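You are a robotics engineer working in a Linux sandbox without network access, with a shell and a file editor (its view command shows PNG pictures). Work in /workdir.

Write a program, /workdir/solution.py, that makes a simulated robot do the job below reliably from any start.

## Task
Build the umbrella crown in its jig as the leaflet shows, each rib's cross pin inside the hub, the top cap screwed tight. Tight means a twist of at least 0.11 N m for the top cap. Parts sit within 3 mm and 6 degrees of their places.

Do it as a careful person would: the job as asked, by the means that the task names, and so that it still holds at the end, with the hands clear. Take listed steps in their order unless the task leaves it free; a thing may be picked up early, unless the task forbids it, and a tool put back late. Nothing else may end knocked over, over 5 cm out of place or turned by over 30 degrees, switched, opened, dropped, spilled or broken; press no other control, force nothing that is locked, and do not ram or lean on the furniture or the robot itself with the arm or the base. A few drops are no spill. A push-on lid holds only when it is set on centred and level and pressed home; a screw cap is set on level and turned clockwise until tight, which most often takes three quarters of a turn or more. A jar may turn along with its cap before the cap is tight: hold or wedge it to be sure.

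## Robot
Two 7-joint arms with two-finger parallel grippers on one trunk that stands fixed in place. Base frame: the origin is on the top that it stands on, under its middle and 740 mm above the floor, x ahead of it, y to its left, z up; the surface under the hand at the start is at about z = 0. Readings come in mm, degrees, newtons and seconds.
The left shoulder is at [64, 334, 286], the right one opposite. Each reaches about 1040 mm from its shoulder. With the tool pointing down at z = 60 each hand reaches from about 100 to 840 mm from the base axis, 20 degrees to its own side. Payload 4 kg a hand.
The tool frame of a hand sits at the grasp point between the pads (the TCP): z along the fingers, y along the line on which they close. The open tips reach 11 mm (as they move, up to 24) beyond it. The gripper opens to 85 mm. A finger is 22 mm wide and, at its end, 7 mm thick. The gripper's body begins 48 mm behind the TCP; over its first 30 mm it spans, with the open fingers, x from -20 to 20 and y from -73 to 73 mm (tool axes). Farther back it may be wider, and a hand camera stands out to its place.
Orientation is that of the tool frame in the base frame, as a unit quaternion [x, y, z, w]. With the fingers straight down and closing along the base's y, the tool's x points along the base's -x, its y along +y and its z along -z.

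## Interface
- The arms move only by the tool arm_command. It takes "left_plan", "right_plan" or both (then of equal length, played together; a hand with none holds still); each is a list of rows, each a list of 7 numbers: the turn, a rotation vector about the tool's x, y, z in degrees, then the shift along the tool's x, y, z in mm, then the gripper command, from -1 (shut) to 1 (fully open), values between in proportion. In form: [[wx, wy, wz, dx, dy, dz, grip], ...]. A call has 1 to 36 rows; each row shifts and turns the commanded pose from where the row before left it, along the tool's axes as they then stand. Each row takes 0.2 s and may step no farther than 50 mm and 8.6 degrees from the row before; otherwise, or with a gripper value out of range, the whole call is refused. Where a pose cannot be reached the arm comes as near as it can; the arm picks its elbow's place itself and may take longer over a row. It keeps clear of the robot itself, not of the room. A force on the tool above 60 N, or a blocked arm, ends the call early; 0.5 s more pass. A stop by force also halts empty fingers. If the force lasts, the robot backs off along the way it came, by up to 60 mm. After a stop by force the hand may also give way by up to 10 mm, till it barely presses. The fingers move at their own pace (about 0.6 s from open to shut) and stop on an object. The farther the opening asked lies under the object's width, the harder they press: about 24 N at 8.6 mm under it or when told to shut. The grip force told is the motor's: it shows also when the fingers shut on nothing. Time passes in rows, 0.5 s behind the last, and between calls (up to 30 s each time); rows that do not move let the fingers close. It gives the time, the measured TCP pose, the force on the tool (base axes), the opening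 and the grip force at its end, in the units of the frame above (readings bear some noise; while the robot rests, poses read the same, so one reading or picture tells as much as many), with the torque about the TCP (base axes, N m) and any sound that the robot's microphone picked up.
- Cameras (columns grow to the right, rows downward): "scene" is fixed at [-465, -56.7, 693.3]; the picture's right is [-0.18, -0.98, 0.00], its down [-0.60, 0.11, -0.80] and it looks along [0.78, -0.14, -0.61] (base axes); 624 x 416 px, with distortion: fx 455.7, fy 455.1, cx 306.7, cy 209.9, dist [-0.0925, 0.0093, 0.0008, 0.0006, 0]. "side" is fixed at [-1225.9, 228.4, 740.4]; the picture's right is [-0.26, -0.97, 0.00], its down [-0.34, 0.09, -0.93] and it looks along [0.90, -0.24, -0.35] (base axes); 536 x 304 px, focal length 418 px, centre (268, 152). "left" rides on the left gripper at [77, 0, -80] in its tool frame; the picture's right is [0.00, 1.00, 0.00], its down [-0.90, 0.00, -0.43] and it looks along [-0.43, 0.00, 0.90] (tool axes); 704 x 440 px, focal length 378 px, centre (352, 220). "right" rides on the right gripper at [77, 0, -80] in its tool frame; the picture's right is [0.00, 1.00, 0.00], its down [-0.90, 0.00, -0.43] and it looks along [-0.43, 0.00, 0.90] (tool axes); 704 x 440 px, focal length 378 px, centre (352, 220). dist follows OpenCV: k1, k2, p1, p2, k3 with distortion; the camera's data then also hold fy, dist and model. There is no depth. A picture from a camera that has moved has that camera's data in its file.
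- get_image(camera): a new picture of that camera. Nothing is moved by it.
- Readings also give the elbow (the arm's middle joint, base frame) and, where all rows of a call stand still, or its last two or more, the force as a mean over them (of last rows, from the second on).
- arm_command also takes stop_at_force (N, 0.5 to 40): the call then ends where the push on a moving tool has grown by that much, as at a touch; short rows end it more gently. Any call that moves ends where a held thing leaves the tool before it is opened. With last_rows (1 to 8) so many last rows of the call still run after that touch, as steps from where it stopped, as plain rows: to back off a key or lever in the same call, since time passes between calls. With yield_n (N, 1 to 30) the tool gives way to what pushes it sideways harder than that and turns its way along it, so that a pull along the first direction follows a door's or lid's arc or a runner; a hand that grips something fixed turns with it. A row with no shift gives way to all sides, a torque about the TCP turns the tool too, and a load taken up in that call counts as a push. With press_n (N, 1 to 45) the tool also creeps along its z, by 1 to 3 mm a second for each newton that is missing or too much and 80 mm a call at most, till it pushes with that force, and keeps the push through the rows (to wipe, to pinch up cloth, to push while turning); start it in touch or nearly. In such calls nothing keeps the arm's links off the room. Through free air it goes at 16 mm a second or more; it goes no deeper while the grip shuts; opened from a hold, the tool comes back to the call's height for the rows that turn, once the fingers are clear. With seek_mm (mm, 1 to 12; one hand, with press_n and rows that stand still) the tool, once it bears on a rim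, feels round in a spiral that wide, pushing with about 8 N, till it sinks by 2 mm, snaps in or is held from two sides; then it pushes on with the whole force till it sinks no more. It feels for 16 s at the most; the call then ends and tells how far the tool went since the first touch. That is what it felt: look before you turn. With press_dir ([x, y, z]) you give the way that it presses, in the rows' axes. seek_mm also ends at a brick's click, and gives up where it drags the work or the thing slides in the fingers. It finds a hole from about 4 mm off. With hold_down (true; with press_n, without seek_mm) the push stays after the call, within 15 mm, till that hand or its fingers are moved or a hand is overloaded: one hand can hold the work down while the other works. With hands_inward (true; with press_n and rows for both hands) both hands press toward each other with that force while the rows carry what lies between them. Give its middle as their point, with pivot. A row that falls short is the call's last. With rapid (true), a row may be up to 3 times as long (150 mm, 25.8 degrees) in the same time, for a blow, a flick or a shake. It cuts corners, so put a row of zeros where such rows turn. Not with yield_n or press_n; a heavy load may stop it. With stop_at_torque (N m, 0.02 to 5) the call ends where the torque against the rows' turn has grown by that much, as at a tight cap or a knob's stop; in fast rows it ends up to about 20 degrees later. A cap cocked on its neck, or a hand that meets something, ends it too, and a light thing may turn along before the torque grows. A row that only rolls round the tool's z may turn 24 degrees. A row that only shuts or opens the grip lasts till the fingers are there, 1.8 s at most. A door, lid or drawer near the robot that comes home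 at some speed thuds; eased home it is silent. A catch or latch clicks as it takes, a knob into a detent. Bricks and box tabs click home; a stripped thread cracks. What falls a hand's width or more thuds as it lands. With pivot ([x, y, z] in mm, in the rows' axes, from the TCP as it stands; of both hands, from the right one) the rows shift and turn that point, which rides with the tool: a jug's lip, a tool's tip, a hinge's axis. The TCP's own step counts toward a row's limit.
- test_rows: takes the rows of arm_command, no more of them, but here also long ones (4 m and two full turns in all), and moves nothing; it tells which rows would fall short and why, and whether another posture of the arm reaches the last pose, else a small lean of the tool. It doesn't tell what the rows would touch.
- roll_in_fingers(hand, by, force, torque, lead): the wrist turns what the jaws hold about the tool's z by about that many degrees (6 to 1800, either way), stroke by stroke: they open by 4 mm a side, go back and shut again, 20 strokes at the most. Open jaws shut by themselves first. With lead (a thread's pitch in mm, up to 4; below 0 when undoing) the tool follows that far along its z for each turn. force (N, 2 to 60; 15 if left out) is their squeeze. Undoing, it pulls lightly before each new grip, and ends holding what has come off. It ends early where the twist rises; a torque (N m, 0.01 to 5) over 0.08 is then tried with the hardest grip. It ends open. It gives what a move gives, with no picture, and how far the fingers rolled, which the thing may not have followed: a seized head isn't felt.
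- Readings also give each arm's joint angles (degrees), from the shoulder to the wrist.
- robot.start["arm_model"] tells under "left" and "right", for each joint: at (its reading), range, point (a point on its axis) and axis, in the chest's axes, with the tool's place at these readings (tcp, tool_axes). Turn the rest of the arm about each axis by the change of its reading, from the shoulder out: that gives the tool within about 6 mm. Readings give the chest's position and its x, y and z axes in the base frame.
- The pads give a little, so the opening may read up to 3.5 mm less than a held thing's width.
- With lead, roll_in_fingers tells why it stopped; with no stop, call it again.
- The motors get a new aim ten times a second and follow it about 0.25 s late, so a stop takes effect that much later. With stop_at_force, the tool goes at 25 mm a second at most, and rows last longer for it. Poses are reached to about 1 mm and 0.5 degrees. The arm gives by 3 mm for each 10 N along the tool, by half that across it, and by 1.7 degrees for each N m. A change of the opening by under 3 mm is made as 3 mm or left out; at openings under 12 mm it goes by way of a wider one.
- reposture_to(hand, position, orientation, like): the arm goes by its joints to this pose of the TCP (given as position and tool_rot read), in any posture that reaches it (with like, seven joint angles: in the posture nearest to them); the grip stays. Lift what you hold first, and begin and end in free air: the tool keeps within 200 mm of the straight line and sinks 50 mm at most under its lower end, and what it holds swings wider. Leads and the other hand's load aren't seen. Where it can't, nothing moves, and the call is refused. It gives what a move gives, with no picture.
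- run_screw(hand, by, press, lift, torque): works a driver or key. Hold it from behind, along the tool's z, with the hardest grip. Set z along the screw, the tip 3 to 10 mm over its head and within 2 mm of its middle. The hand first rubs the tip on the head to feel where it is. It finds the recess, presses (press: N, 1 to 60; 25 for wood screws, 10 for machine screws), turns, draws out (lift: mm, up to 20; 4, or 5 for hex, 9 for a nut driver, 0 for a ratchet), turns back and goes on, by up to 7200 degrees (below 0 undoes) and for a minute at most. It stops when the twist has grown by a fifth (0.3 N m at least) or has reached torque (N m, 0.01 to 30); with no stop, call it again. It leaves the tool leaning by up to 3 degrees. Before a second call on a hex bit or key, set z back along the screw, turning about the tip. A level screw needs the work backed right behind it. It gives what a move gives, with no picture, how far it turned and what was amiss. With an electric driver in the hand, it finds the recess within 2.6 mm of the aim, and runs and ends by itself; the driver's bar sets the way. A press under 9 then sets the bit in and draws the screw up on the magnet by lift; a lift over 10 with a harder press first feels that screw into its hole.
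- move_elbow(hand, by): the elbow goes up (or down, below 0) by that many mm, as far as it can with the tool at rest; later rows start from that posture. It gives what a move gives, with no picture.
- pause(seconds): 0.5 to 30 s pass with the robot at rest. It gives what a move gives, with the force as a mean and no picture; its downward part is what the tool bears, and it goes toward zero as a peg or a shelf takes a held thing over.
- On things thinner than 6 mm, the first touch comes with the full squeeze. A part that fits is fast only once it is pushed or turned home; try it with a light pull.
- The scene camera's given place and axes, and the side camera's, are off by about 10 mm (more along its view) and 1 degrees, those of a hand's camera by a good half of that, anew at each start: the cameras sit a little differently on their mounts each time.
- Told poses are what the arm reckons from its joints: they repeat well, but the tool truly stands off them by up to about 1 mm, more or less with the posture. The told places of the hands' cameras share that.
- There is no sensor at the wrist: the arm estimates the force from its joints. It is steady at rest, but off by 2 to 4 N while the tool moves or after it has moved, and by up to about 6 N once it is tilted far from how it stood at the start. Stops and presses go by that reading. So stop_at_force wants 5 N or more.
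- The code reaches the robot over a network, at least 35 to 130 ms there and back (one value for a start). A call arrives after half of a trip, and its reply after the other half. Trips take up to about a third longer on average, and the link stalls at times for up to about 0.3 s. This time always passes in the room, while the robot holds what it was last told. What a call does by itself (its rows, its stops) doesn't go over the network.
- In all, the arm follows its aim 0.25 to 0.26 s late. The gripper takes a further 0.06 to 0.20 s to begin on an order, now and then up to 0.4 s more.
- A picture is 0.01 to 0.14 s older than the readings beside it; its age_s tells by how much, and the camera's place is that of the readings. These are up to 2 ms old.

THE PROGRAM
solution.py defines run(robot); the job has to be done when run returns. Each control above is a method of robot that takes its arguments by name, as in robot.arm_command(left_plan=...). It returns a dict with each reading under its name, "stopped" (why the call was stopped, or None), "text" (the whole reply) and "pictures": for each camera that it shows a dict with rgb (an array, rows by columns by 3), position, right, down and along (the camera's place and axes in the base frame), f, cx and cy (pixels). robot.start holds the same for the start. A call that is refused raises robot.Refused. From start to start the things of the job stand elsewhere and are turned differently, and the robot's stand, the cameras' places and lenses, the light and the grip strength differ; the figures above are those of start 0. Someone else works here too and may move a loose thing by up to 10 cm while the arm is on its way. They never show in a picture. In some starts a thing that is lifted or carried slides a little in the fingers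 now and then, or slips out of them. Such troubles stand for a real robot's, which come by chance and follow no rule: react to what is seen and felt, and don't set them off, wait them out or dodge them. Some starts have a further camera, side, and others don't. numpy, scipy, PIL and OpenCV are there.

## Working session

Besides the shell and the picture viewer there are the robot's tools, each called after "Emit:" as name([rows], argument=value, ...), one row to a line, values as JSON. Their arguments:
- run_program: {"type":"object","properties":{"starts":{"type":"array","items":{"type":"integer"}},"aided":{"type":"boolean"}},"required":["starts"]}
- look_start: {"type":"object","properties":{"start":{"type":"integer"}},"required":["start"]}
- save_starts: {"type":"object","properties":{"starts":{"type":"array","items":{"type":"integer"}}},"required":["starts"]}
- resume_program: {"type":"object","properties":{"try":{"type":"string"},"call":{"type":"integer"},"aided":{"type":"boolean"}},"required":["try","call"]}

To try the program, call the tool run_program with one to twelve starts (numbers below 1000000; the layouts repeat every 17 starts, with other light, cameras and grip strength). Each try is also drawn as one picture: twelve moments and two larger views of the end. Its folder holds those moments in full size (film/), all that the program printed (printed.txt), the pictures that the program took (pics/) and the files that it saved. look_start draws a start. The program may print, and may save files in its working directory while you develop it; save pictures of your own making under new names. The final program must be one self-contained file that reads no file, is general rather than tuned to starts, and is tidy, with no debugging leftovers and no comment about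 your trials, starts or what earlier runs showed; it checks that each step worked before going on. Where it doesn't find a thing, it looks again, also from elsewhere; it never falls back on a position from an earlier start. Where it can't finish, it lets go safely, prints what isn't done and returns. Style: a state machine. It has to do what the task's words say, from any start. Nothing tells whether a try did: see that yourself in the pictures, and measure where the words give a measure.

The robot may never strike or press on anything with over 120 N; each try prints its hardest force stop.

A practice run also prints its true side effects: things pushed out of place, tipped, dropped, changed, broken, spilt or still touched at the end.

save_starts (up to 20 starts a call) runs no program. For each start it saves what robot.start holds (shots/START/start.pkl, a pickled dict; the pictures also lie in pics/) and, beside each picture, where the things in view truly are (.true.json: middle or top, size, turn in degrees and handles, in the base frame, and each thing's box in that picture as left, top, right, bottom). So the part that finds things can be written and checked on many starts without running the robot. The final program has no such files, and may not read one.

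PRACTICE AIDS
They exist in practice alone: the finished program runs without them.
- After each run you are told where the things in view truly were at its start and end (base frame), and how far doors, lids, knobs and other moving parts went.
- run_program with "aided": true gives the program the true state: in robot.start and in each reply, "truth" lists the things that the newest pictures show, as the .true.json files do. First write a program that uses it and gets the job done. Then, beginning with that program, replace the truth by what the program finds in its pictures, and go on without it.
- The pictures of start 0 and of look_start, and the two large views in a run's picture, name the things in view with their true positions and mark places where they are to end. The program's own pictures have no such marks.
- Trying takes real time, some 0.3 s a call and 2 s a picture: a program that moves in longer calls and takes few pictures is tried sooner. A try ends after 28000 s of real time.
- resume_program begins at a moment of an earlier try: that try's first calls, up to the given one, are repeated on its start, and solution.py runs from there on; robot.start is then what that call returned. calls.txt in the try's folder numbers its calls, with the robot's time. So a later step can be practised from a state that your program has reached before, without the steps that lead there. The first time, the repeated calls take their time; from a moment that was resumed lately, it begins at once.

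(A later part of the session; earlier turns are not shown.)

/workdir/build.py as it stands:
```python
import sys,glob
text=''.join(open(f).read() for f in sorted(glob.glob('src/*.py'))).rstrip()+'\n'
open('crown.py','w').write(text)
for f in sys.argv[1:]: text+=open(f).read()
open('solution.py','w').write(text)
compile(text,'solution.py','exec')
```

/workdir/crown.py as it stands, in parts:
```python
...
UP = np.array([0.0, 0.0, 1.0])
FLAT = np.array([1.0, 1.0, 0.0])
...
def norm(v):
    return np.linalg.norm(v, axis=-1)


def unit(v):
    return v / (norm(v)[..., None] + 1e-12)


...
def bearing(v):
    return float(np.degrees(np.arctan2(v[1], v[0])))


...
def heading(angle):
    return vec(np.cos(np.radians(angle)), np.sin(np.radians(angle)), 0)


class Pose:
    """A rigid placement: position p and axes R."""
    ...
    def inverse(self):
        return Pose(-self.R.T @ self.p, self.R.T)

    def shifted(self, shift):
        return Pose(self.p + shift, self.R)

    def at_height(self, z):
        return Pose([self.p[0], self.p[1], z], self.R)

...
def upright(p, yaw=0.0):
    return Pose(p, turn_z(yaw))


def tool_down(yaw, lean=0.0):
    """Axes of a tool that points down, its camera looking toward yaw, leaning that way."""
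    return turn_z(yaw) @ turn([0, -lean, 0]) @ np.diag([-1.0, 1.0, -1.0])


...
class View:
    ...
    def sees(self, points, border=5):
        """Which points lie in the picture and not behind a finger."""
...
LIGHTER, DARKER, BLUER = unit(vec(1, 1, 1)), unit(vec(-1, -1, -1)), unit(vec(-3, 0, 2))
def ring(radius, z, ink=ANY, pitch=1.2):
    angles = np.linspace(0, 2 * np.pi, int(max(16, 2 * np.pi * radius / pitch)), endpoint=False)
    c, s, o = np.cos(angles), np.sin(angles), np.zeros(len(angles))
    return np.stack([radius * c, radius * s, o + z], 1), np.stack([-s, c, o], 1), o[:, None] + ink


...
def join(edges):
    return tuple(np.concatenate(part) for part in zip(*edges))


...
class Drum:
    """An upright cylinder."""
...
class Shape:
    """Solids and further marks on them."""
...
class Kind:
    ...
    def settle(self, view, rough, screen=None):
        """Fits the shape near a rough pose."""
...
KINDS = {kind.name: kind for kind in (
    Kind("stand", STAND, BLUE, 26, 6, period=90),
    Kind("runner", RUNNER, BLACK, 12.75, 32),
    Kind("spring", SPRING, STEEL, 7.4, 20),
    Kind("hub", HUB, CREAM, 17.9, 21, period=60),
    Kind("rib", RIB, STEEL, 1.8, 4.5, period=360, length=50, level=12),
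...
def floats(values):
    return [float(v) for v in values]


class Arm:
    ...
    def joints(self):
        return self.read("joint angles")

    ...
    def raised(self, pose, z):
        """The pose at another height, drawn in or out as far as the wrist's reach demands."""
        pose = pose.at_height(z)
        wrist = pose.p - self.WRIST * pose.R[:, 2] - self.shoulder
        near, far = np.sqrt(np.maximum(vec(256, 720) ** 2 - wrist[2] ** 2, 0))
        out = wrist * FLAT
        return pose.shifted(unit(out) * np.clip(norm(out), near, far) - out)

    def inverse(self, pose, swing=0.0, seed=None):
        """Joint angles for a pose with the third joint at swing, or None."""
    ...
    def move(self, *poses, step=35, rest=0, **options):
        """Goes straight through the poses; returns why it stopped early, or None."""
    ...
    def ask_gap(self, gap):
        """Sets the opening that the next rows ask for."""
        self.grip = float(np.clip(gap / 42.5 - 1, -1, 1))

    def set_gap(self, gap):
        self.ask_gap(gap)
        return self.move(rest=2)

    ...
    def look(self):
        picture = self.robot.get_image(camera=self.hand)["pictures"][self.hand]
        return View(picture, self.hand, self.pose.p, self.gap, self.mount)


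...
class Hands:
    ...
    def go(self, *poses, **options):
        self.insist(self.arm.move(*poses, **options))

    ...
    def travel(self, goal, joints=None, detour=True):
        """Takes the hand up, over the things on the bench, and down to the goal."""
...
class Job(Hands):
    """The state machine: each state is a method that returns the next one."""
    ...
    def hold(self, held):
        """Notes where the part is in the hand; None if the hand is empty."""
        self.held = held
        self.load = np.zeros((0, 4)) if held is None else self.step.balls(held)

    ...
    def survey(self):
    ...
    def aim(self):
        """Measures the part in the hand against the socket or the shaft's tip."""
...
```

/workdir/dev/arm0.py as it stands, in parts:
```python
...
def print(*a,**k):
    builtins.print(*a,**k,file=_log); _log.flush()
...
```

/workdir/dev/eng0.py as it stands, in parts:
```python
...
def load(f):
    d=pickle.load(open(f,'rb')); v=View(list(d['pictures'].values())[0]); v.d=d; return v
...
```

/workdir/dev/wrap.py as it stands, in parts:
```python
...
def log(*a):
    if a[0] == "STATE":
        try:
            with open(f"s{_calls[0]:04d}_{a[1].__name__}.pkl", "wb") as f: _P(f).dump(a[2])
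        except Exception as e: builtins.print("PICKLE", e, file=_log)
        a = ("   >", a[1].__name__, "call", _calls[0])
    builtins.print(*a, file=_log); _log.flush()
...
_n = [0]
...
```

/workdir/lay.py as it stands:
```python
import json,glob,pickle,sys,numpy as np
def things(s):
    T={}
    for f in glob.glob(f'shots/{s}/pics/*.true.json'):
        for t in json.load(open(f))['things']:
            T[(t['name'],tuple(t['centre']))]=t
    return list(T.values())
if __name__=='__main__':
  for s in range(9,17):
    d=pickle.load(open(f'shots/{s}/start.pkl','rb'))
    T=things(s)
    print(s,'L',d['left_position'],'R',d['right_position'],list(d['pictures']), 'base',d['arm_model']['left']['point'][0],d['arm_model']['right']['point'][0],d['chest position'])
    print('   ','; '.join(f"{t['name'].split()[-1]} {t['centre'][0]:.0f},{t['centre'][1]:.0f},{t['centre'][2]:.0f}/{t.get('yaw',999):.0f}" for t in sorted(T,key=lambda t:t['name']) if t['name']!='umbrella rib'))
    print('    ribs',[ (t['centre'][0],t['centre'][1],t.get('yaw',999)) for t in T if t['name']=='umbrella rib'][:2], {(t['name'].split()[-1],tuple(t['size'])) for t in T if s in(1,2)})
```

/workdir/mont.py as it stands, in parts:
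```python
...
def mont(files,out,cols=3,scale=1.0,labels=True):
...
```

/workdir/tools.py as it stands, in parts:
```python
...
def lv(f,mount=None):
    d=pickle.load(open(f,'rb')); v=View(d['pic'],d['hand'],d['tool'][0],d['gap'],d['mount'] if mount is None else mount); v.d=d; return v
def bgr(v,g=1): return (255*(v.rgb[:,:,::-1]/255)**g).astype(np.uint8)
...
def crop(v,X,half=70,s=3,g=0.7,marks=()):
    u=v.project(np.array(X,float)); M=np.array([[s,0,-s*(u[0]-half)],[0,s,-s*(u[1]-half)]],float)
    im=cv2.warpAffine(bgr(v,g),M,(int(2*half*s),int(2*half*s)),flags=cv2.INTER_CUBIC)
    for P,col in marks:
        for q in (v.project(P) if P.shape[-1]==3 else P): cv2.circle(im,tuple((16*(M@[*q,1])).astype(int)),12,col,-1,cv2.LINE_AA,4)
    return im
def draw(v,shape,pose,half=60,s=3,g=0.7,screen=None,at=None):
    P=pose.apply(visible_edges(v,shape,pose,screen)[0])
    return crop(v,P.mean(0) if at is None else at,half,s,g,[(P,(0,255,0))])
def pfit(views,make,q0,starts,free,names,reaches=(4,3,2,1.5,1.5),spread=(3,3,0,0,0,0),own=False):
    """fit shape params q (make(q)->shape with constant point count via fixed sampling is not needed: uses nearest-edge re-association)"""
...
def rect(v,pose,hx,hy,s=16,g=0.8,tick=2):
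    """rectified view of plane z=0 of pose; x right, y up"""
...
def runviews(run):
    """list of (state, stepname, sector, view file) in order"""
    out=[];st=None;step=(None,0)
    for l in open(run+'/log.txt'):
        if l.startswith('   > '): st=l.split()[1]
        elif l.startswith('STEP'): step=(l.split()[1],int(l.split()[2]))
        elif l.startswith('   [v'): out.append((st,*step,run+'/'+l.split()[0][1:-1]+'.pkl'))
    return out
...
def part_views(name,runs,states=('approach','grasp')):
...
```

```bash
cd /workdir && cat > dev/exp.py <<'E'

def _views(job, place, tag):
    arm = job.arm
    arm.ask_gap(85)
    inward = bearing(arm.shoulder - place)
    files = []
    for angle in np.array([135, 45, -45, -135]) * (1 if arm.joints[6] > 0 else -1):
        pose = arm.raised(Pose(place * FLAT + 30 * heading(inward + angle), tool_down(inward + angle)), 210)
        try:
            job.travel(pose)
        except Trouble as t:
            log("SKIP", t); continue
        files.append(_n[0]); arm.look()
    t = arm.robot.get_image(camera=arm.hand).get("truth") or []
    pickle.dump(dict(tag=tag, place=place, files=files, truth=t, jig=(arm.jig.p, arm.jig.yaw), leaflet=(job.bench.fixtures[1][0].p, job.bench.fixtures[1][0].yaw), built=len(job.bench.built)), open(f"d{files[0]:03d}.pkl", "wb"))
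    log("DROP", tag, place, [(x["name"][-6:], x["centre"], x["yaw"]) for x in t if tag[-3:] == x["name"][-3:]])

def _drop(job, target, rng):
    arm = job.arm
    part = arm.pose @ job.held
    way = unit((target - part.p) * FLAT)
    yaw = rng.uniform(-40, 40)
    start = (upright(target - 40 * way + rng.uniform(135, 150) * UP, yaw) @ Pose([0, 0, 0], part.R)) @ job.held.inverse()
    job.travel(start)
    speed = rng.uniform(10, 35)
    step = floats(arm.aim.R.T @ way * speed)
    rows = [[0, 0, 0, *step, -1]] * 1 + [[0, 0, 0, *step, (job.step.width + 15) / 42.5 - 1]] * 3
    r = arm.robot.arm_command(**{arm.hand + "_plan": rows})
    arm.reply = r; arm.aim = arm.pose; arm.ask_gap(85)
    job.hold(None)
    return (arm.aim.p - 1.2 * speed * way) * FLAT

def _dropping(robot):
    job = Job(robot)
    job.survey()
    rng = np.random.default_rng(int(abs(job.bench.jig.p[0] * 100)))
    while job.todo:
        try:
            state = job.choose
            while state not in (job.carry, job.set_down):
                state = state()
            if job.step.name == "shaft":
                job.go(job.arm.aim.shifted(40 * UP))
            here = (job.arm.pose @ job.held).p * FLAT
            f = rng.choice([0.2, 0.45, 0.7, 0.85])
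            target = here + f * (job.bench.jig.p - here) + rng.normal(0, 25, 3) * FLAT
            place = _drop(job, target, rng)
            _views(job, place, job.step.name)
        except Trouble as t:
            log("TROUBLE", t)
            if job.held is not None and job.arm.gap < 1:
                job.hold(None)
                _views(job, job.arm.pose.p * FLAT, "slip " + job.step.name)
            job.hold(None)
            job.arm.set_gap(50); job.arm.move(job.arm.raised(job.arm.aim, 200))
        job.todo.pop(0)
_run = _dropping
E
python3 build.py dev/wrap.py dev/exp.py
```

```text
(no output)
```

Emit:
run_program(starts=[6,13,14,15], aided=true)

```text
start 6: the program ran to its end; ended at 887 s after 410 calls; force stops 0; side effects: none; picture: runs/021_start6/film.png
truly, at the start (base frame, mm): umbrella shaft middle [293.0, 408.0, 65.0], turned -125.0 degrees; black runner middle [413.0, 378.0, 16.0], turned -159.0 degrees; buffer spring middle [354.0, 339.0, 10.0], turned 27.0 degrees; slotted hub middle [418.0, 524.0, 10.0], turned -55.0 degrees; brass lock plate middle [524.0, 450.0, 5.0], turned -114.0 degrees; red washer middle [203.0, 354.0, 3.0], turned -109.0 degrees; umbrella rib middle [218.0, 20.0, 15.0], turned -14.0 degrees; umbrella rib middle [210.0, -9.0, 15.0], turned -16.0 degrees; umbrella rib middle [202.0, -38.0, 15.0], turned -15.0 degrees; umbrella rib middle [194.0, -67.0, 15.0], turned -14.0 degrees; umbrella rib middle [186.0, -96.0, 15.0], turned -15.0 degrees; umbrella rib middle [178.0, -125.0, 15.0], turned -16.0 degrees; top cap middle [394.0, 457.0, 9.0], turned -12.0 degrees; crown leaflet middle [612.0, 135.0, 133.0], turned -85.0 degrees; shaft stand middle [293.0, 408.0, 13.0], turned -125.0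 degrees; rib rest middle [194.0, -51.0, 6.0], turned -105.0 degrees
truly, at the end (base frame, mm): umbrella shaft middle [262.0, 79.0, 17.0], turned -42.0 degrees; black runner middle [470.0, 138.0, 11.0], turned 30.0 degrees; buffer spring middle [361.0, 249.0, 22.0], turned -13.0 degrees; slotted hub middle [290.0, 211.0, 22.0], turned -48.0 degrees; brass lock plate middle [449.0, 329.0, 5.0], turned -119.0 degrees; red washer middle [208.0, 271.0, 3.0], turned 96.0 degrees; umbrella rib middle [287.0, 122.0, 22.0], turned -31.0 degrees; umbrella rib middle [204.0, 135.0, 12.0], turned -10.0 degrees; umbrella rib middle [182.0, 55.0, 3.0], turned 2.0 degrees; umbrella rib middle [303.0, 142.0, 15.0], turned -13.0 degrees; umbrella rib middle [257.0, 21.0, 14.0], turned -26.0 degrees; umbrella rib middle [309.0, 25.0, 11.0], turned 98.0 degrees; top cap middle [351.0, 296.0, 9.0], turned 26.0 degrees; shaft stand middle [293.0, 408.0, 13.0], turned -125.0 degrees; crown leaflet middle [612.0, 135.0, 133.0], turned -85.0 degrees; rib rest middle [194.0, -51.0, 6.0], turned -105.0 degrees
truly, parts that move: white tip turns from 0 (shut) to 90 (open) degrees: -5 at the start, -5 to -5 on the way, -5 at the end

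start 13: the program ran to its end; ended at 765 s after 371 calls; force stops 0; side effects: none; picture: runs/021_start13/film.png
truly, at the start (base frame, mm): umbrella shaft middle [302.0, 253.0, 65.0], turned -112.0 degrees; black runner middle [407.0, 218.0, 16.0], turned -124.0 degrees; buffer spring middle [127.0, 420.0, 10.0], turned -116.0 degrees; slotted hub middle [283.0, 448.0, 10.0], turned -131.0 degrees; brass lock plate middle [175.0, 170.0, 5.0], turned -82.0 degrees; red washer middle [258.0, 342.0, 3.0], turned 120.0 degrees; umbrella rib middle [260.0, -67.0, 15.0], turned 10.0 degrees; umbrella rib middle [265.0, -97.0, 15.0], turned 8.0 degrees; umbrella rib middle [270.0, -126.0, 15.0], turned 9.0 degrees; umbrella rib middle [275.0, -156.0, 15.0], turned 11.0 degrees; umbrella rib middle [280.0, -186.0, 15.0], turned 9.0 degrees; umbrella rib middle [284.0, -215.0, 15.0], turned 8.0 degrees; top cap middle [408.0, 276.0, 9.0], turned -17.0 degrees; crown leaflet middle [577.0, 96.0, 133.0], turned -96.0 degrees; rib rest middle [269.0, -142.0, 6.0], turned -81.0 degrees; shaft stand middle [302.0, 253.0, 13.0], turned -112.0 degrees
truly, at the end (base frame, mm): umbrella shaft middle [363.0, 125.0, 17.0], turned 32.0 degrees; black runner middle [401.0, 204.0, 16.0], turned -139.0 degrees; buffer spring middle [127.0, 420.0, 10.0], turned -115.0 degrees; slotted hub middle [397.0, 280.0, 12.0], turned -166.0 degrees; brass lock plate middle [197.0, 221.0, 5.0], turned 160.0 degrees; red washer middle [295.0, 119.0, 15.0], turned 134.0 degrees; umbrella rib middle [350.0, 21.0, 14.0], turned -27.0 degrees; umbrella rib middle [304.0, 89.0, 15.0], turned -17.0 degrees; umbrella rib middle [331.0, -41.0, 3.0], turned -14.0 degrees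; umbrella rib middle [304.0, -51.0, 12.0], turned 45.0 degrees; umbrella rib middle [329.0, -25.0, 11.0], turned -13.0 degrees; umbrella rib middle [309.0, -61.0, 16.0], turned -100.0 degrees; top cap middle [423.0, 276.0, 9.0], turned -22.0 degrees; shaft stand middle [302.0, 253.0, 13.0], turned -112.0 degrees; crown leaflet middle [577.0, 96.0, 133.0], turned -96.0 degrees

start 14: the program ran to its end; ended at 698 s after 348 calls; force stops 0; side effects: none; picture: runs/021_start14/film.png
truly, at the start (base frame, mm): umbrella shaft middle [421.0, 341.0, 65.0], turned -109.0 degrees; black runner middle [451.0, 215.0, 16.0], turned 173.0 degrees; buffer spring middle [384.0, 409.0, 10.0], turned 21.0 degrees; slotted hub middle [209.0, 141.0, 10.0], turned 156.0 degrees; brass lock plate middle [141.0, 535.0, 5.0], turned -73.0 degrees; red washer middle [321.0, 293.0, 3.0], turned 53.0 degrees; umbrella rib middle [153.0, -9.0, 15.0], turned 34.0 degrees; umbrella rib middle [170.0, -34.0, 15.0], turned 32.0 degrees; umbrella rib middle [186.0, -59.0, 15.0], turned 33.0 degrees; umbrella rib middle [202.0, -85.0, 15.0], turned 34.0 degrees; umbrella rib middle [218.0, -110.0, 15.0], turned 33.0 degrees; umbrella rib middle [235.0, -135.0, 15.0], turned 32.0 degrees; top cap middle [276.0, 341.0, 9.0], turned -80.0 degrees; shaft stand middle [421.0, 341.0, 13.0], turned -109.0 degrees; crown leaflet middle [626.0, 255.0, 133.0], turned -88.0 degrees; rib rest middle [191.0, -74.0, 6.0], turned -57.0 degrees
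truly, at the end (base frame, mm): umbrella shaft middle [331.0, 313.0, 10.0], turned -23.0 degrees; black runner middle [451.0, 238.0, 11.0], turned -131.0 degrees; buffer spring middle [329.0, 385.0, 7.0], turned -175.0 degrees; slotted hub middle [78.0, -56.0, 10.0], turned 20.0 degrees; brass lock plate middle [390.0, 219.0, 17.0], turned 43.0 degrees; red washer middle [321.0, 293.0, 3.0], turned 53.0 degrees; umbrella rib middle [217.0, 49.0, 9.0], turned 64.0 degrees; umbrella rib middle [169.0, -34.0, 15.0], turned 31.0 degrees; umbrella rib middle [186.0, -36.0, 18.0], turned 61.0 degrees; umbrella rib middle [206.0, 146.0, 3.0], turned 103.0 degrees; umbrella rib middle [254.0, 59.0, 12.0], turned 52.0 degrees; umbrella rib middle [280.0, 12.0, 3.0], turned 13.0 degrees; top cap middle [270.0, 449.0, 9.0], turned -115.0 degrees; shaft stand middle [421.0, 341.0, 13.0], turned -109.0 degrees; crown leaflet middle [626.0, 255.0, 133.0], turned -88.0 degrees; rib rest middle [191.0, -74.0, 6.0], turned -57.0 degrees

start 15: the program ran to its end; ended at 749 s after 367 calls; force stops 0; side effects: none; picture: runs/021_start15/film.png
truly, at the start (base frame, mm): umbrella shaft middle [297.0, 319.0, 65.0], turned -100.0 degrees; black runner middle [325.0, 398.0, 16.0], turned 63.0 degrees; buffer spring middle [421.0, 390.0, 10.0], turned 96.0 degrees; slotted hub middle [459.0, 6.0, 10.0], turned -145.0 degrees; brass lock plate middle [218.0, 529.0, 5.0], turned 121.0 degrees; red washer middle [268.0, 392.0, 3.0], turned -58.0 degrees; umbrella rib middle [222.0, 29.0, 15.0], turned -10.0 degrees; umbrella rib middle [216.0, -1.0, 15.0], turned -12.0 degrees; umbrella rib middle [210.0, -30.0, 15.0], turned -11.0 degrees; umbrella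 rib middle [204.0, -59.0, 15.0], turned -10.0 degrees; umbrella rib middle [198.0, -89.0, 15.0], turned -11.0 degrees; umbrella rib middle [192.0, -118.0, 15.0], turned -12.0 degrees; top cap middle [542.0, 421.0, 9.0], turned 119.0 degrees; crown leaflet middle [617.0, 74.0, 133.0], turned -91.0 degrees; rib rest middle [203.0, -44.0, 6.0], turned -101.0 degrees; shaft stand middle [297.0, 319.0, 13.0], turned -100.0 degrees
truly, at the end (base frame, mm): umbrella shaft middle [297.0, 319.0, 65.0], turned -106.0 degrees; black runner middle [427.0, 316.0, 11.0], turned 86.0 degrees; buffer spring middle [321.0, 187.0, 22.0], turned 90.0 degrees; slotted hub middle [369.0, 181.0, 22.0], turned -175.0 degrees; brass lock plate middle [223.0, 415.0, 5.0], turned 105.0 degrees; red washer middle [310.0, 273.0, 9.0], turned 69.0 degrees; umbrella rib middle [279.0, 85.0, 17.0], turned 71.0 degrees; umbrella rib middle [216.0, -1.0, 15.0], turned -12.0 degrees; umbrella rib middle [357.0, -14.0, 3.0], turned 150.0 degrees; umbrella rib middle [353.0, 129.0, 18.0], turned 15.0 degrees; umbrella rib middle [313.0, 116.0, 15.0], turned -29.0 degrees; umbrella rib middle [291.0, 114.0, 24.0], turned 29.0 degrees; top cap middle [506.0, 363.0, 9.0], turned 96.0 degrees; shaft stand middle [297.0, 319.0, 13.0], turned -100.0 degrees; crown leaflet middle [617.0, 74.0, 133.0], turned -91.0 degrees
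truly, parts that move: white tip turns from 0 (shut) to 90 (open) degrees: -5 at the start, -5 to -5 on the way, -5 at the end
```

```bash
cd /workdir; for s in 6 13 14 15; do echo == $s; grep "^DROP\|^TROUBLE\|^SKIP" runs/021_start$s/log.txt | sed 's/ umbrella//; s/\.0\b//g' | awk '{ if ($2=="rib" || $3=="rib") print substr($0,1,40); else print substr($0,1,110)}'; done; grep -l "white tip" -r shots/*/pics/*.json | head -3
```

```text
== 6
DROP shaft [295.81 121.98   0.  ] [(' shaft', [262, 79, 17], -42)]
DROP runner [389.26 290.26   0.  ] [('runner', [470, 138, 11], 30)]
DROP spring [361.93 224.12   0.  ] [('spring', [361, 249, 22], -13)]
DROP hub [383.83 209.4    0.  ] [('ed hub', [290, 211, 22], -48)]
DROP rib [254.38  34.21   0.  ] [('la ri
DROP rib [301.78 161.56   0.  ] [('la ri
DROP rib [277.51 147.37   0.  ] [('la ri
DROP rib [275.76  78.1    0.  ] [('la ri
DROP rib [282.81 106.53   0.  ] [('la ri
DROP rib [275.83 130.32   0.  ] [('la ri
DROP plate [441.43 308.17   0.  ] [(' plate', [449, 329, 5], -119)]
DROP washer [213.9  270.24   0.  ] [('washer', [208, 271, 3], 96)]
DROP cap [340.2  274.88   0.  ] [('op cap', [351, 296, 9], 26)]
== 13
DROP shaft [315.98 149.8    0.  ] [(' shaft', [363, 125, 17], 32)]
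DROP runner [392.07 183.27   0.  ] [('runner', [401, 204, 16], -139)]
TROUBLE a place is out of reach
DROP hub [301.41 257.8    0.  ] [('ed hub', [388, 277, 14], -153)]
DROP rib [301.38 116.21   0.  ] [('la ri
DROP rib [363.99  60.81   0.  ] [('la ri
DROP rib [338.65 -24.71   0.  ] [('la ri
DROP rib [277.28 -40.15   0.  ] [('la ri
DROP rib [344.65 -16.02   0.  ] [('la ri
DROP rib [293.7   61.24   0.  ] [('la ri
DROP plate [254.   166.15   0.  ] [(' plate', [197, 221, 5], 160)]
DROP washer [301.46  98.2    0.  ] [('washer', [295, 119, 15], 134)]
TROUBLE the right arm stopped: stopped in row 5 (right hand): the force on the tool changed by as much as was 
== 14
DROP shaft [324.04 246.27   0.  ] [(' shaft', [331, 313, 10], -23)]
DROP runner [391.84 219.77   0.  ] [('runner', [451, 238, 11], -131)]
DROP spring [345.32 350.31   0.  ] [('spring', [329, 385, 7], -175)]
DROP hub [359.22 126.35   0.  ] [('ed hub', [78, -56, 10], 20)]
DROP rib [242.95  45.61   0.  ] [('la ri
DROP rib [217.7   83.06   0.  ] [('la ri
DROP rib [285.1   93.69   0.  ] [('la ri
DROP rib [205.17 -22.96   0.  ] [('la ri
TROUBLE there is no room to grip the rib
DROP rib [276.89  28.83   0.  ] [('la ri
DROP plate [274.25 187.42   0.  ] [(' plate', [390, 219, 17], 43)]
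TROUBLE the washer is not where it was seen
DROP cap [298.78 256.6    0.  ] [('op cap', [270, 449, 9], -115)]
== 15
TROUBLE a place is out of reach
DROP runner [365.48 282.39   0.  ] [('runner', [427, 316, 11], 86)]
DROP spring [307.84 159.99   0.  ] [('spring', [321, 187, 22], 90)]
DROP hub [353.56 210.91   0.  ] [('ed hub', [369, 181, 22], -175)]
DROP rib [306.08 109.74   0.  ] [('la ri
TROUBLE the left arm stopped: stopped in row 3 (left hand): the held thing left the tool; the commanded pose i
DROP slip rib [193.5 -56.7   0. ] [('la 
DROP rib [302.65 100.14   0.  ] [('la ri
DROP rib [308.05  95.67   0.  ] [('la ri
DROP rib [361.47 156.12   0.  ] [('la ri
DROP rib [285.85 117.14   0.  ] [('la ri
SKIP a place is out of reach
SKIP a place is out of reach
SKIP a place is out of reach
DROP plate [227.66 390.5    0.  ] [(' plate', [223, 415, 5], 105)]
DROP washer [323.87 269.62   0.  ] [('washer', [310, 273, 9], 69)]
DROP cap [486.22 345.03   0.  ] [('op cap', [506, 363, 9], 96)]
shots/10/pics/000_left.true.json
shots/10/pics/000_right.true.json
shots/10/pics/000_scene.true.json
```

```bash
cd /workdir && cat mont.py; cat > t1.py <<'E'
from tools import *
def drops(run):
    for f in sorted(glob.glob(run+'/d*.pkl')):
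        d=pickle.load(open(f,'rb')); d['views']=[lv(f'{run}/v{i:03d}.pkl') for i in d['files']]; yield d
D=list(drops('runs/021_start6'))
ims=[bgr(D[i]['views'][k]) for i,k in ((0,0),(1,1),(9,0),(9,2))]
cv2.imwrite('v/a.png',np.vstack([np.hstack(ims[:2]),np.hstack(ims[2:])]))
print(D[0]['truth'][0])
E
python3 t1.py; grep -o '"name": "[^"]*tip[^}]*}' shots/10/pics/000_left.true.json | head -2; python3 -c "
import json;d=json.load(open('shots/10/pics/000_left.true.json'));print([x for x in (d if isinstance(d,list) else d['things']) if 'tip' in json.dumps(x)])" | cut -c1-600
```

```text
import cv2, numpy as np, sys
def mont(files,out,cols=3,scale=1.0,labels=True):
    ims=[]
    for f in files:
        im=cv2.imread(f) if isinstance(f,str) else f
        im=cv2.resize(im,None,fx=scale,fy=scale,interpolation=cv2.INTER_CUBIC if scale>1 else cv2.INTER_AREA)
        if labels and isinstance(f,str): cv2.putText(im,f[-34:],(3,12),0,0.4,(0,255,255),1)
        ims.append(im)
    h=max(i.shape[0] for i in ims); w=max(i.shape[1] for i in ims)
    rows=(len(ims)+cols-1)//cols
    M=np.zeros((rows*h,cols*w,3),np.uint8)
    for k,i in enumerate(ims):
        M[k//cols*h:k//cols*h+i.shape[0],k%cols*w:k%cols*w+i.shape[1]]=i
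    cv2.imwrite(out,M)
if __name__=='__main__':
    mont(sys.argv[4:],sys.argv[1],int(sys.argv[2]),float(sys.argv[3]))
{'name': 'umbrella shaft', 'centre': [262.0, 79.0, 17.0], 'size': [10.0, 9.0, 118.0], 'yaw': -42.0, 'tilt': 90, 'foot_top_z': [12.0, 21.0]}
"name": "white tip", "centre": [461.0, 759.0, 15.0], "moves": "turns", "axis": [0.0, 0.0, 1.0], "pivot": [448.0, 761.0, 15.0], "now": -5.0, "shut_open": [0.0, 90.0], "box": [645, 74, 662, 102]}
[{'name': 'white tip', 'centre': [461.0, 759.0, 15.0], 'moves': 'turns', 'axis': [0.0, 0.0, 1.0], 'pivot': [448.0, 761.0, 15.0], 'now': -5.0, 'shut_open': [0.0, 90.0], 'box': [645, 74, 662, 102]}]
```

View /workdir/v/a.png

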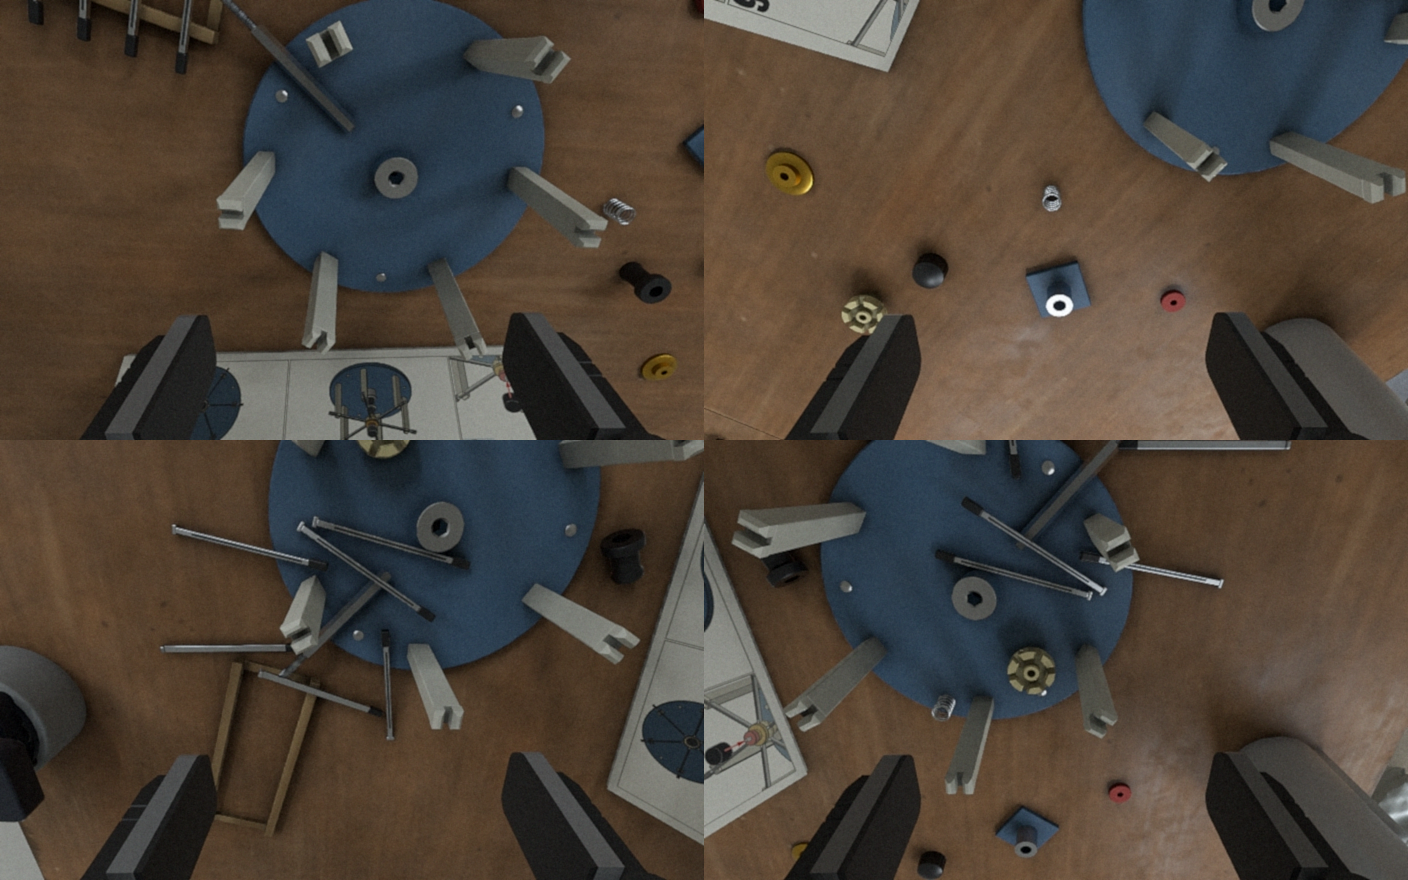

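```bash
cd /workdir && cat >> tools.py <<'E'
def drops(run):
    for f in sorted(glob.glob(run+'/d*.pkl')):
        d=pickle.load(open(f,'rb')); d['views']=[lv(f'{run}/v{i:03d}.pkl') for i in d['files']]; d['run']=run; yield d
E
cat > t1.py <<'E'
from tools import *
for s in (6,13,14,15):
    seen=set();out=[]
    for d in drops(f'runs/021_start{s}'):
        for t in d['truth']:
            if t['name'][-3:]==d['tag'][-3:] and not (t['name'].endswith('rib') and t['centre'][2]==15 and t.get('tilt',0)<1 and norm(np.array(t['centre'][:2])-d['jig'][0][:2])>125):
                k=(t['name'],round(t['centre'][0]/6),round(t['centre'][1]/6))
                if k not in seen:
                    seen.add(k); out.append(f"{d['tag']} z{t['centre'][2]:.0f} t{t.get('tilt',0)} d{norm(np.array(t['centre'][:2])-d['place'][:2]):.0f}")
    print(s,'; '.join(out))
print([t for t in d['truth'] if t['name'].endswith(('rest','cap'))])
E
python3 t1.py
```

```text
6 shaft z17 t90 d55; runner z11 t82 d172; spring z22 t0 d25; hub z22 t0 d94; rib z14 t96 d14; rib z15 t0 d20; rib z12 t94 d66; rib z3 t90 d97; rib z14 t95 d91; rib z11 t9 d87; rib z22 t172 d14; rib z12 t10 d72; rib z14 t90 d111; plate z5 t0 d22; washer z3 t180 d6; cap z9 t0 d24
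13 shaft z17 t90 d53; runner z16 t0 d23; hub z14 t59 d89; rib z15 t0 d27; rib z14 t89 d42; rib z3 t90 d19; rib z12 t11 d29; rib z11 t84 d19; rib z16 t175 d123; plate z5 t180 d79; washer z15 t0 d22
14 shaft z10 t85 d67; runner z11 t82 d62; spring z7 t90 d38; hub z10 t0 d335; rib z9 t172 d26; rib z3 t0 d64; rib z12 t91 d47; rib z18 t86 d23; rib z3 t0 d17; plate z17 t180 d120; cap z9 t0 d195
15 runner z11 t82 d70; spring z22 t0 d30; hub z22 t0 d34; rib z15 t0 d9; rib z3 t0 d126; rib z17 t175 d31; rib z18 t177 d28; rib z24 t86 d6; plate z5 t0 d25; washer z9 t146 d14; cap z9 t0 d27
[{'name': 'top cap', 'centre': [506.0, 363.0, 9.0], 'size': [28.0, 28.0, 18.0], 'yaw': 96.0, 'tilt': 0, 'foot_top_z': [0.0, 18.0]}]
```

```bash
cd /workdir && for p in "13 spring" "13 cap" "14 washer" "15 shaft"; do set -- $p; echo "== $p"; sed -n "/^STEP $2/,/^TROUBLE/p" runs/021_start$1/log.txt | grep -v "^   > " | tail -9 | cut -c1-150; done
```

```text
== 13 spring
   . l t241.6 aim [120.27 444.16  58.1 ] y-75 t36 err [ 0.23 -0.26  0.8 ] F[-2.1 -0.9  0. ] g30.0 q[-89  37  -2 136 -14  42  -5]  
   [v027] left [120.5 443.9  58.9]
NEAR [0.44 0.08 0.  ] 0.0 0.6942338743875194
   . l t242.8 aim [123.14 435.15  45.15] y-75 t36 err [-0.24 -0.25  0.25] F[-3.1  0.7  1.5] g30.0 q[-89  40  -3 138 -15  38  -4]  
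   . l t244.2 aim [125.41 426.69  33.1 ] y-75 t36 err [-0.01 -0.29 -0.2 ] F[-1.7  0.7  1.2] g30.0 q[-89  42  -4 140 -16  34  -3]  
   . l t245.7 aim [125.41 426.69  33.1 ] y-75 t36 err [-0.01 -0.09 -0.2 ] F[-1.6  0.8  1.2] g14.4 q[-89  42  -4 140 -16  34  -3]  
   [v028] left [125.4 426.6  32.9]
GRIP 14.4 held [12.05  0.22 31.91] [ 0.37 -0.65  0.  ] 0.0 0.47676164327665815
TROUBLE a place is out of reach
== 13 cap
   [v096] right [409.2 276.3 132. ]
REFIND [([413.5, 274.4, 0.0], 0.0, 0.26)]
PLAN right [413.46 274.4   27.81] 120.0 0.00011459665253710227 44 [  60.   67.    0.   26.    0.   88. -120.] 16.732510116784425
   . r t759.2 aim [413.46 274.4   62.  ] y120 t0 err [-0.36 -0.5  -0.2 ] F[ 0.4  0.9 -1. ] g44.4 q[  60   69    0   34    0   78 -120]  
   [v097] right [413.1 273.9  61.8]
NEAR [-0.05 -0.15  0.  ] 0.0 0.569991972332909
   . r t760.4 aim [413.41 274.25  46.  ] y120 t0 err [0.29 1.85 7.8 ] F[-0.3 -0.5  7.5] g45.2 q[  60   69    0   34    0   77 -120]  
   . r t762.1 aim [413.41 274.25  27.81] y120 t0 err [-0.11  1.05 10.29] F[ 2.5 -0.5  0.7] g46.0 q[  60   70    0   35    0   74 -120] stopped in row 
TROUBLE the right arm stopped: stopped in row 5 (right hand): the force on the tool changed by as much as was asked; the commanded pose now lies on th
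== 14 washer
STEP washer 0
PLAN left [320.67 295.97  27.39] -90.0 24.00000000025736 38 [-27.  21.   0. 133. -33.  42. -36.] 11.127437478890704
   . l t649.1 aim [320.67 333.64 160.  ] y-90 t24 err [0.03 0.16 0.1 ] F[ 0.9 -0.9 -3.8] g85.2 q[-24  14   3 129 -28  52 -42]  
   . l t650.5 aim [320.67 333.64 111.99] y-90 t24 err [-0.97  0.36  0.11] F[ 0.4 -0.2 -2.6] g38.4 q[-27  21  -1 133 -33  42 -36]  
   [v083] left [319.7 334.  112.1]
REFIND [([320.9, 293.5, 0.0], 0.0, 0.06)]
TROUBLE the washer is not where it was seen
== 15 shaft
NEAR [0.07 0.13 0.  ] -0.14844012066970436 0.6752070334412706
   . l t131.3 aim [298.82 327.87 150.74] y-100 t12 err [ 0.18  0.53 -0.44] F[-2.   1.1  2.7] g24.9 q[ -9   9   6 133 -17  44 -52]  
   . l t134.7 aim [296.76 316.02  94.15] y-100 t12 err [ 0.14  0.18 -0.05] F[-1.5  1.3  1.8] g24.9 q[ -9  18   3 139 -24  30 -46]  
   . l t136.1 aim [296.76 316.02  94.15] y-100 t12 err [ 0.14  0.28 -0.05] F[-1.3  1.2  2.1] g8.8 q[ -9  18   3 139 -24  30 -46]  
   [v014] left [296.9 316.3  94.1]
GRIP 8.8 held [20.77  0.   85.65] [0.47 0.16 0.  ] 1.75940965167797 0.467266402077582
   . l t137.4 aim [296.76 316.02 124.15] y-100 t12 err [-0.46  0.38  0.65] F[0.3 2.3 0.5] g8.8 q[ -8  12   5 137 -20  38 -51]  
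   . l t138.4 aim [296.76 316.02 164.15] y-100 t12 err [-0.26 -0.22  0.65] F[-1.   1.9  1.2] g8.8 q[ -6   6   6 133 -16  47 -56]  
TROUBLE a place is out of reach
```

```bash
cd /workdir && cat > t1.py <<'E'
from tools import *
ims=[]
r='runs/019_start12'
v=lv(r+'/v001.pkl'); ims.append(crop(v,[325.8,422.3,9],50,3.5,0.55))
v=lv(r+'/v003.pkl'); ims.append(crop(v,v.tool.p-[0,0,19],60,350/120,0.55))
v=lv(r+'/v007.pkl'); ims.append(crop(v,[330.5,104.5,122],60,350/120,0.55))
for st,n,sec,f in runviews('runs/018_start14'):
    if n=='washer' and st in('aim',): v=lv(f); ims.append(crop(v,v.tool.p-[0,0,22],50,3.5,0.7))
def dv(s,tag,k,half=25):
    for d in drops(f'runs/021_start{s}'):
        if d['tag']==tag:
            t=[t for t in d['truth'] if t['name'].endswith(tag)][0]
            vs=[v for v in d['views'] if v.sees(np.array([t['centre']]),20)[0]]
            return [crop(v,t['centre'],half,175/half,0.6) for v in vs[:k]]
ims+=dv(14,'runner',2,35)+dv(15,'runner',2,35)+dv(13,'plate',1,35)+dv(13,'hub',2,40)+dv(14,'spring',1)
mont(ims,'v/a.png',4)
E
python3 t1.py
```

```text
(no output)
```

View /workdir/v/a.png

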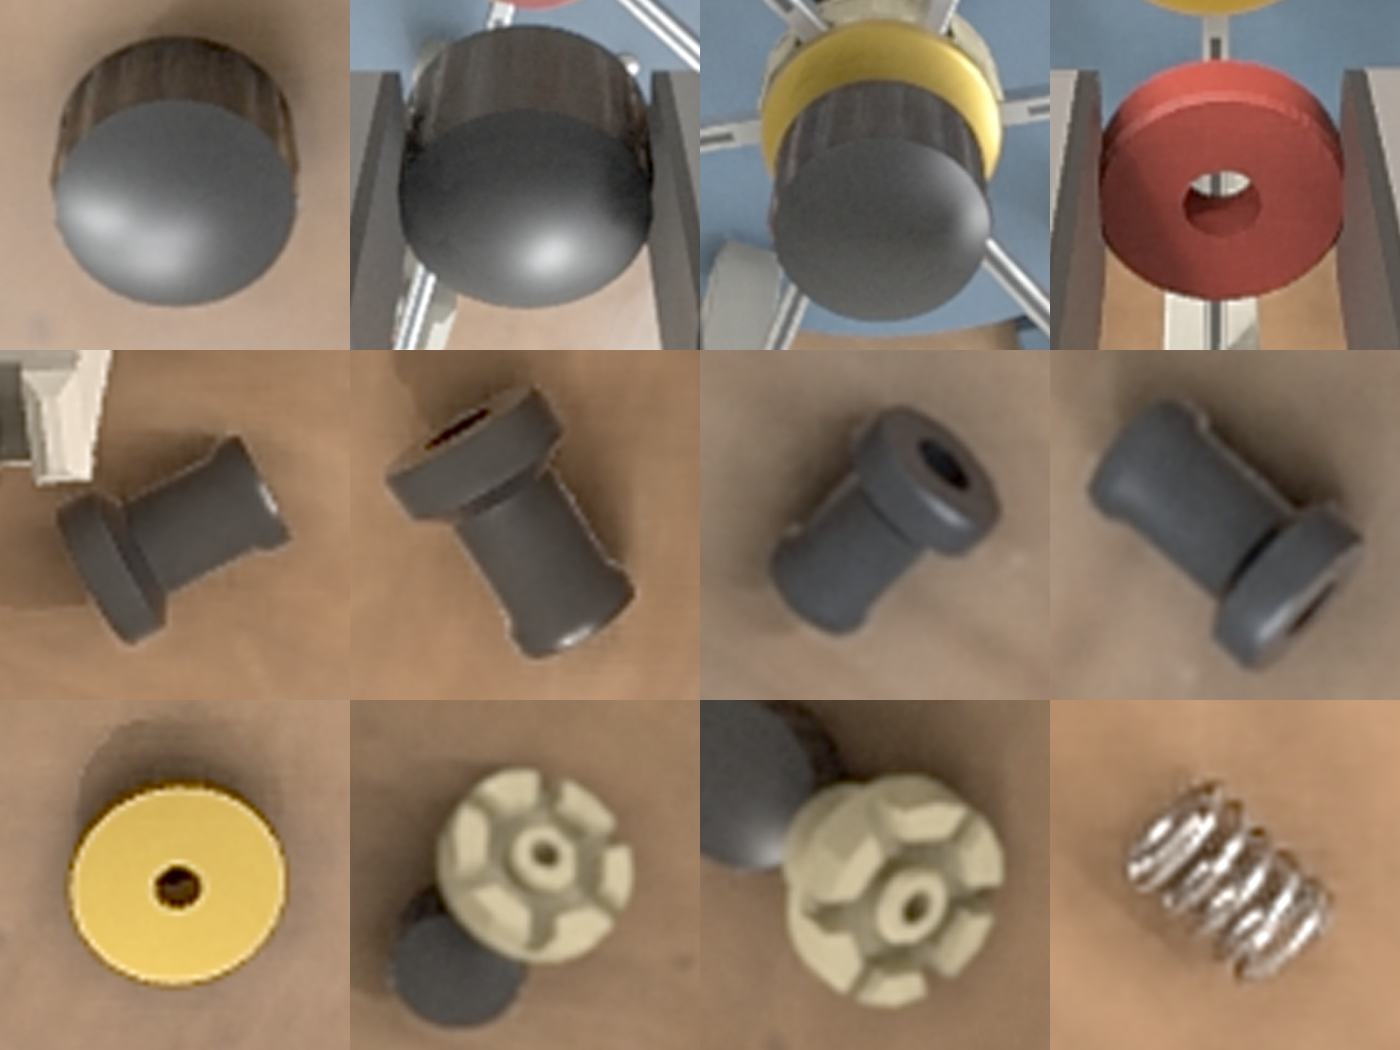

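```bash
cd /workdir && cat > t1.py <<'E'
from tools import *
V=[];P=[]
for r,fs,p in (('runs/019_start12',(0,1,2),(325.6,422.3)),('runs/020_start12',(1,2),(325.6,422.3))):
    for i in fs:
        v=lv(f'{r}/v{i:03d}.pkl'); V.append(v); P.append(upright([*p,0]))
for s in (6,14,15):
    v,p=part_views('cap',[f'runs/021_start{s}']); V+=v;P+=p
print(len(V))
sh,PP=pfit(V,lambda q:Shape(Drum(q[0],0,q[1]-0.01),marks=[ring(q[2],q[1])]) if 0 else Shape(Drum(q[0],0,q[1])),[13.3,14.5],P,[0,1],['r','h'])
ims=[draw(v,sh,p,55,3,0.6) for v,p in list(zip(V,PP))[1:12:3]]
V,P=part_views('washer',[f'runs/021_start{s}' for s in (6,13,15)]+['runs/018_start12','runs/018_start14'])
print(len(V))
sh,PP=pfit(V,lambda q:Shape(Drum(q[0],q[4],q[1]),marks=[ring(q[2],q[3],DARKER,0.5)]),[10.9,5.6,3.15,6.2,0.4],P,[0,1,2,3,4],['r','h','hole','hz','b'])
ims+=[draw(v,sh,p,41,4,0.6) for v,p in list(zip(V,PP))[1:12:3]]
mont(ims,'v/a.png',4)
E
python3 t1.py
```

```text
5
{'r': 13.48, 'h': 14.12} [([325.0, 422.6, 0.0], 0.75), ([325.3, 422.4, 0.0], 0.71), ([325.5, 421.9, 0.0], 0.57), ([325.3, 422.4, 0.0], 0.71), ([325.1, 422.0, 0.0], 0.54)]
3
{'r': 10.77, 'h': 5.63, 'hole': 2.99, 'hz': 5.86, 'b': -0.43} [([87.4, 86.2, 0.0], 0.85), ([87.0, 86.2, 0.0], 0.89), ([87.0, 86.9, 0.0], 0.67)]
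```

View /workdir/v/a.png

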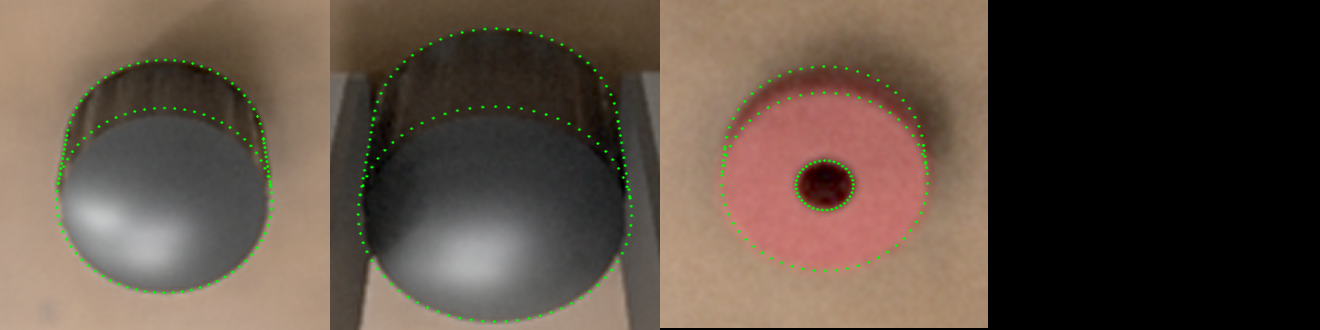

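```bash
cd /workdir && cat > t1.py <<'E'
from tools import *
def tpose(t):
    return t
ims=[]
def show(s,idx,want,k=2):
    D=list(drops(f'runs/021_start{s}'))
    d=D[idx]
    for t in d['truth']:
        if t['name'].endswith('a rib') and abs(t.get('tilt',0)-want)<9:
            vs=[v for v in d['views'] if v.sees(np.array([t['centre']]),60)[0]]
            print(t['centre'],t['yaw'],t.get('tilt'),t['size'],t['foot_top_z'],len(vs))
            for v in vs[:k]:
                ims.append(rect(v,upright(t['centre'],t['yaw']),64,9,10.5,0.7,tick=1000))
            return
show(13,7,90); show(13,8,175);show(15,6,175); show(14,7,91);show(14,8,0);show(6,9,172)
v=[lv(f) for st,n,sec,f in runviews('runs/018_start14') if n=='rib' and st=='approach'][1]
f=KINDS['rib'].settle(v,v.tool.at_height(12)@Pose([0,0,0],np.diag([-1,1,-1.]))@Pose([12,0,0]))
ims.append(rect(v,f.pose.shifted(4*UP),64,9,10.5,0.7,tick=1000))
mont(ims,'v/a.png',1,0.7)
E
python3 t1.py
```

```text
[350.0, 21.0, 14.0] -27.0 89 [113.0, 7.0, 6.0] [10.0, 19.0] 4
[309.0, -61.0, 16.0] -100.0 175 [113.0, 7.0, 6.0] [12.0, 20.0] 3
[279.0, 85.0, 17.0] 71.0 175 [113.0, 7.0, 6.0] [8.0, 25.0] 4
[186.0, -36.0, 18.0] 61.0 86 [113.0, 7.0, 6.0] [12.0, 24.0] 4
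[169.0, -34.0, 15.0] 31.0 0 [113.0, 7.0, 6.0] [11.0, 18.0] 2
[287.0, 122.0, 22.0] -31.0 172 [113.0, 7.0, 6.0] [11.0, 33.0] 4
```

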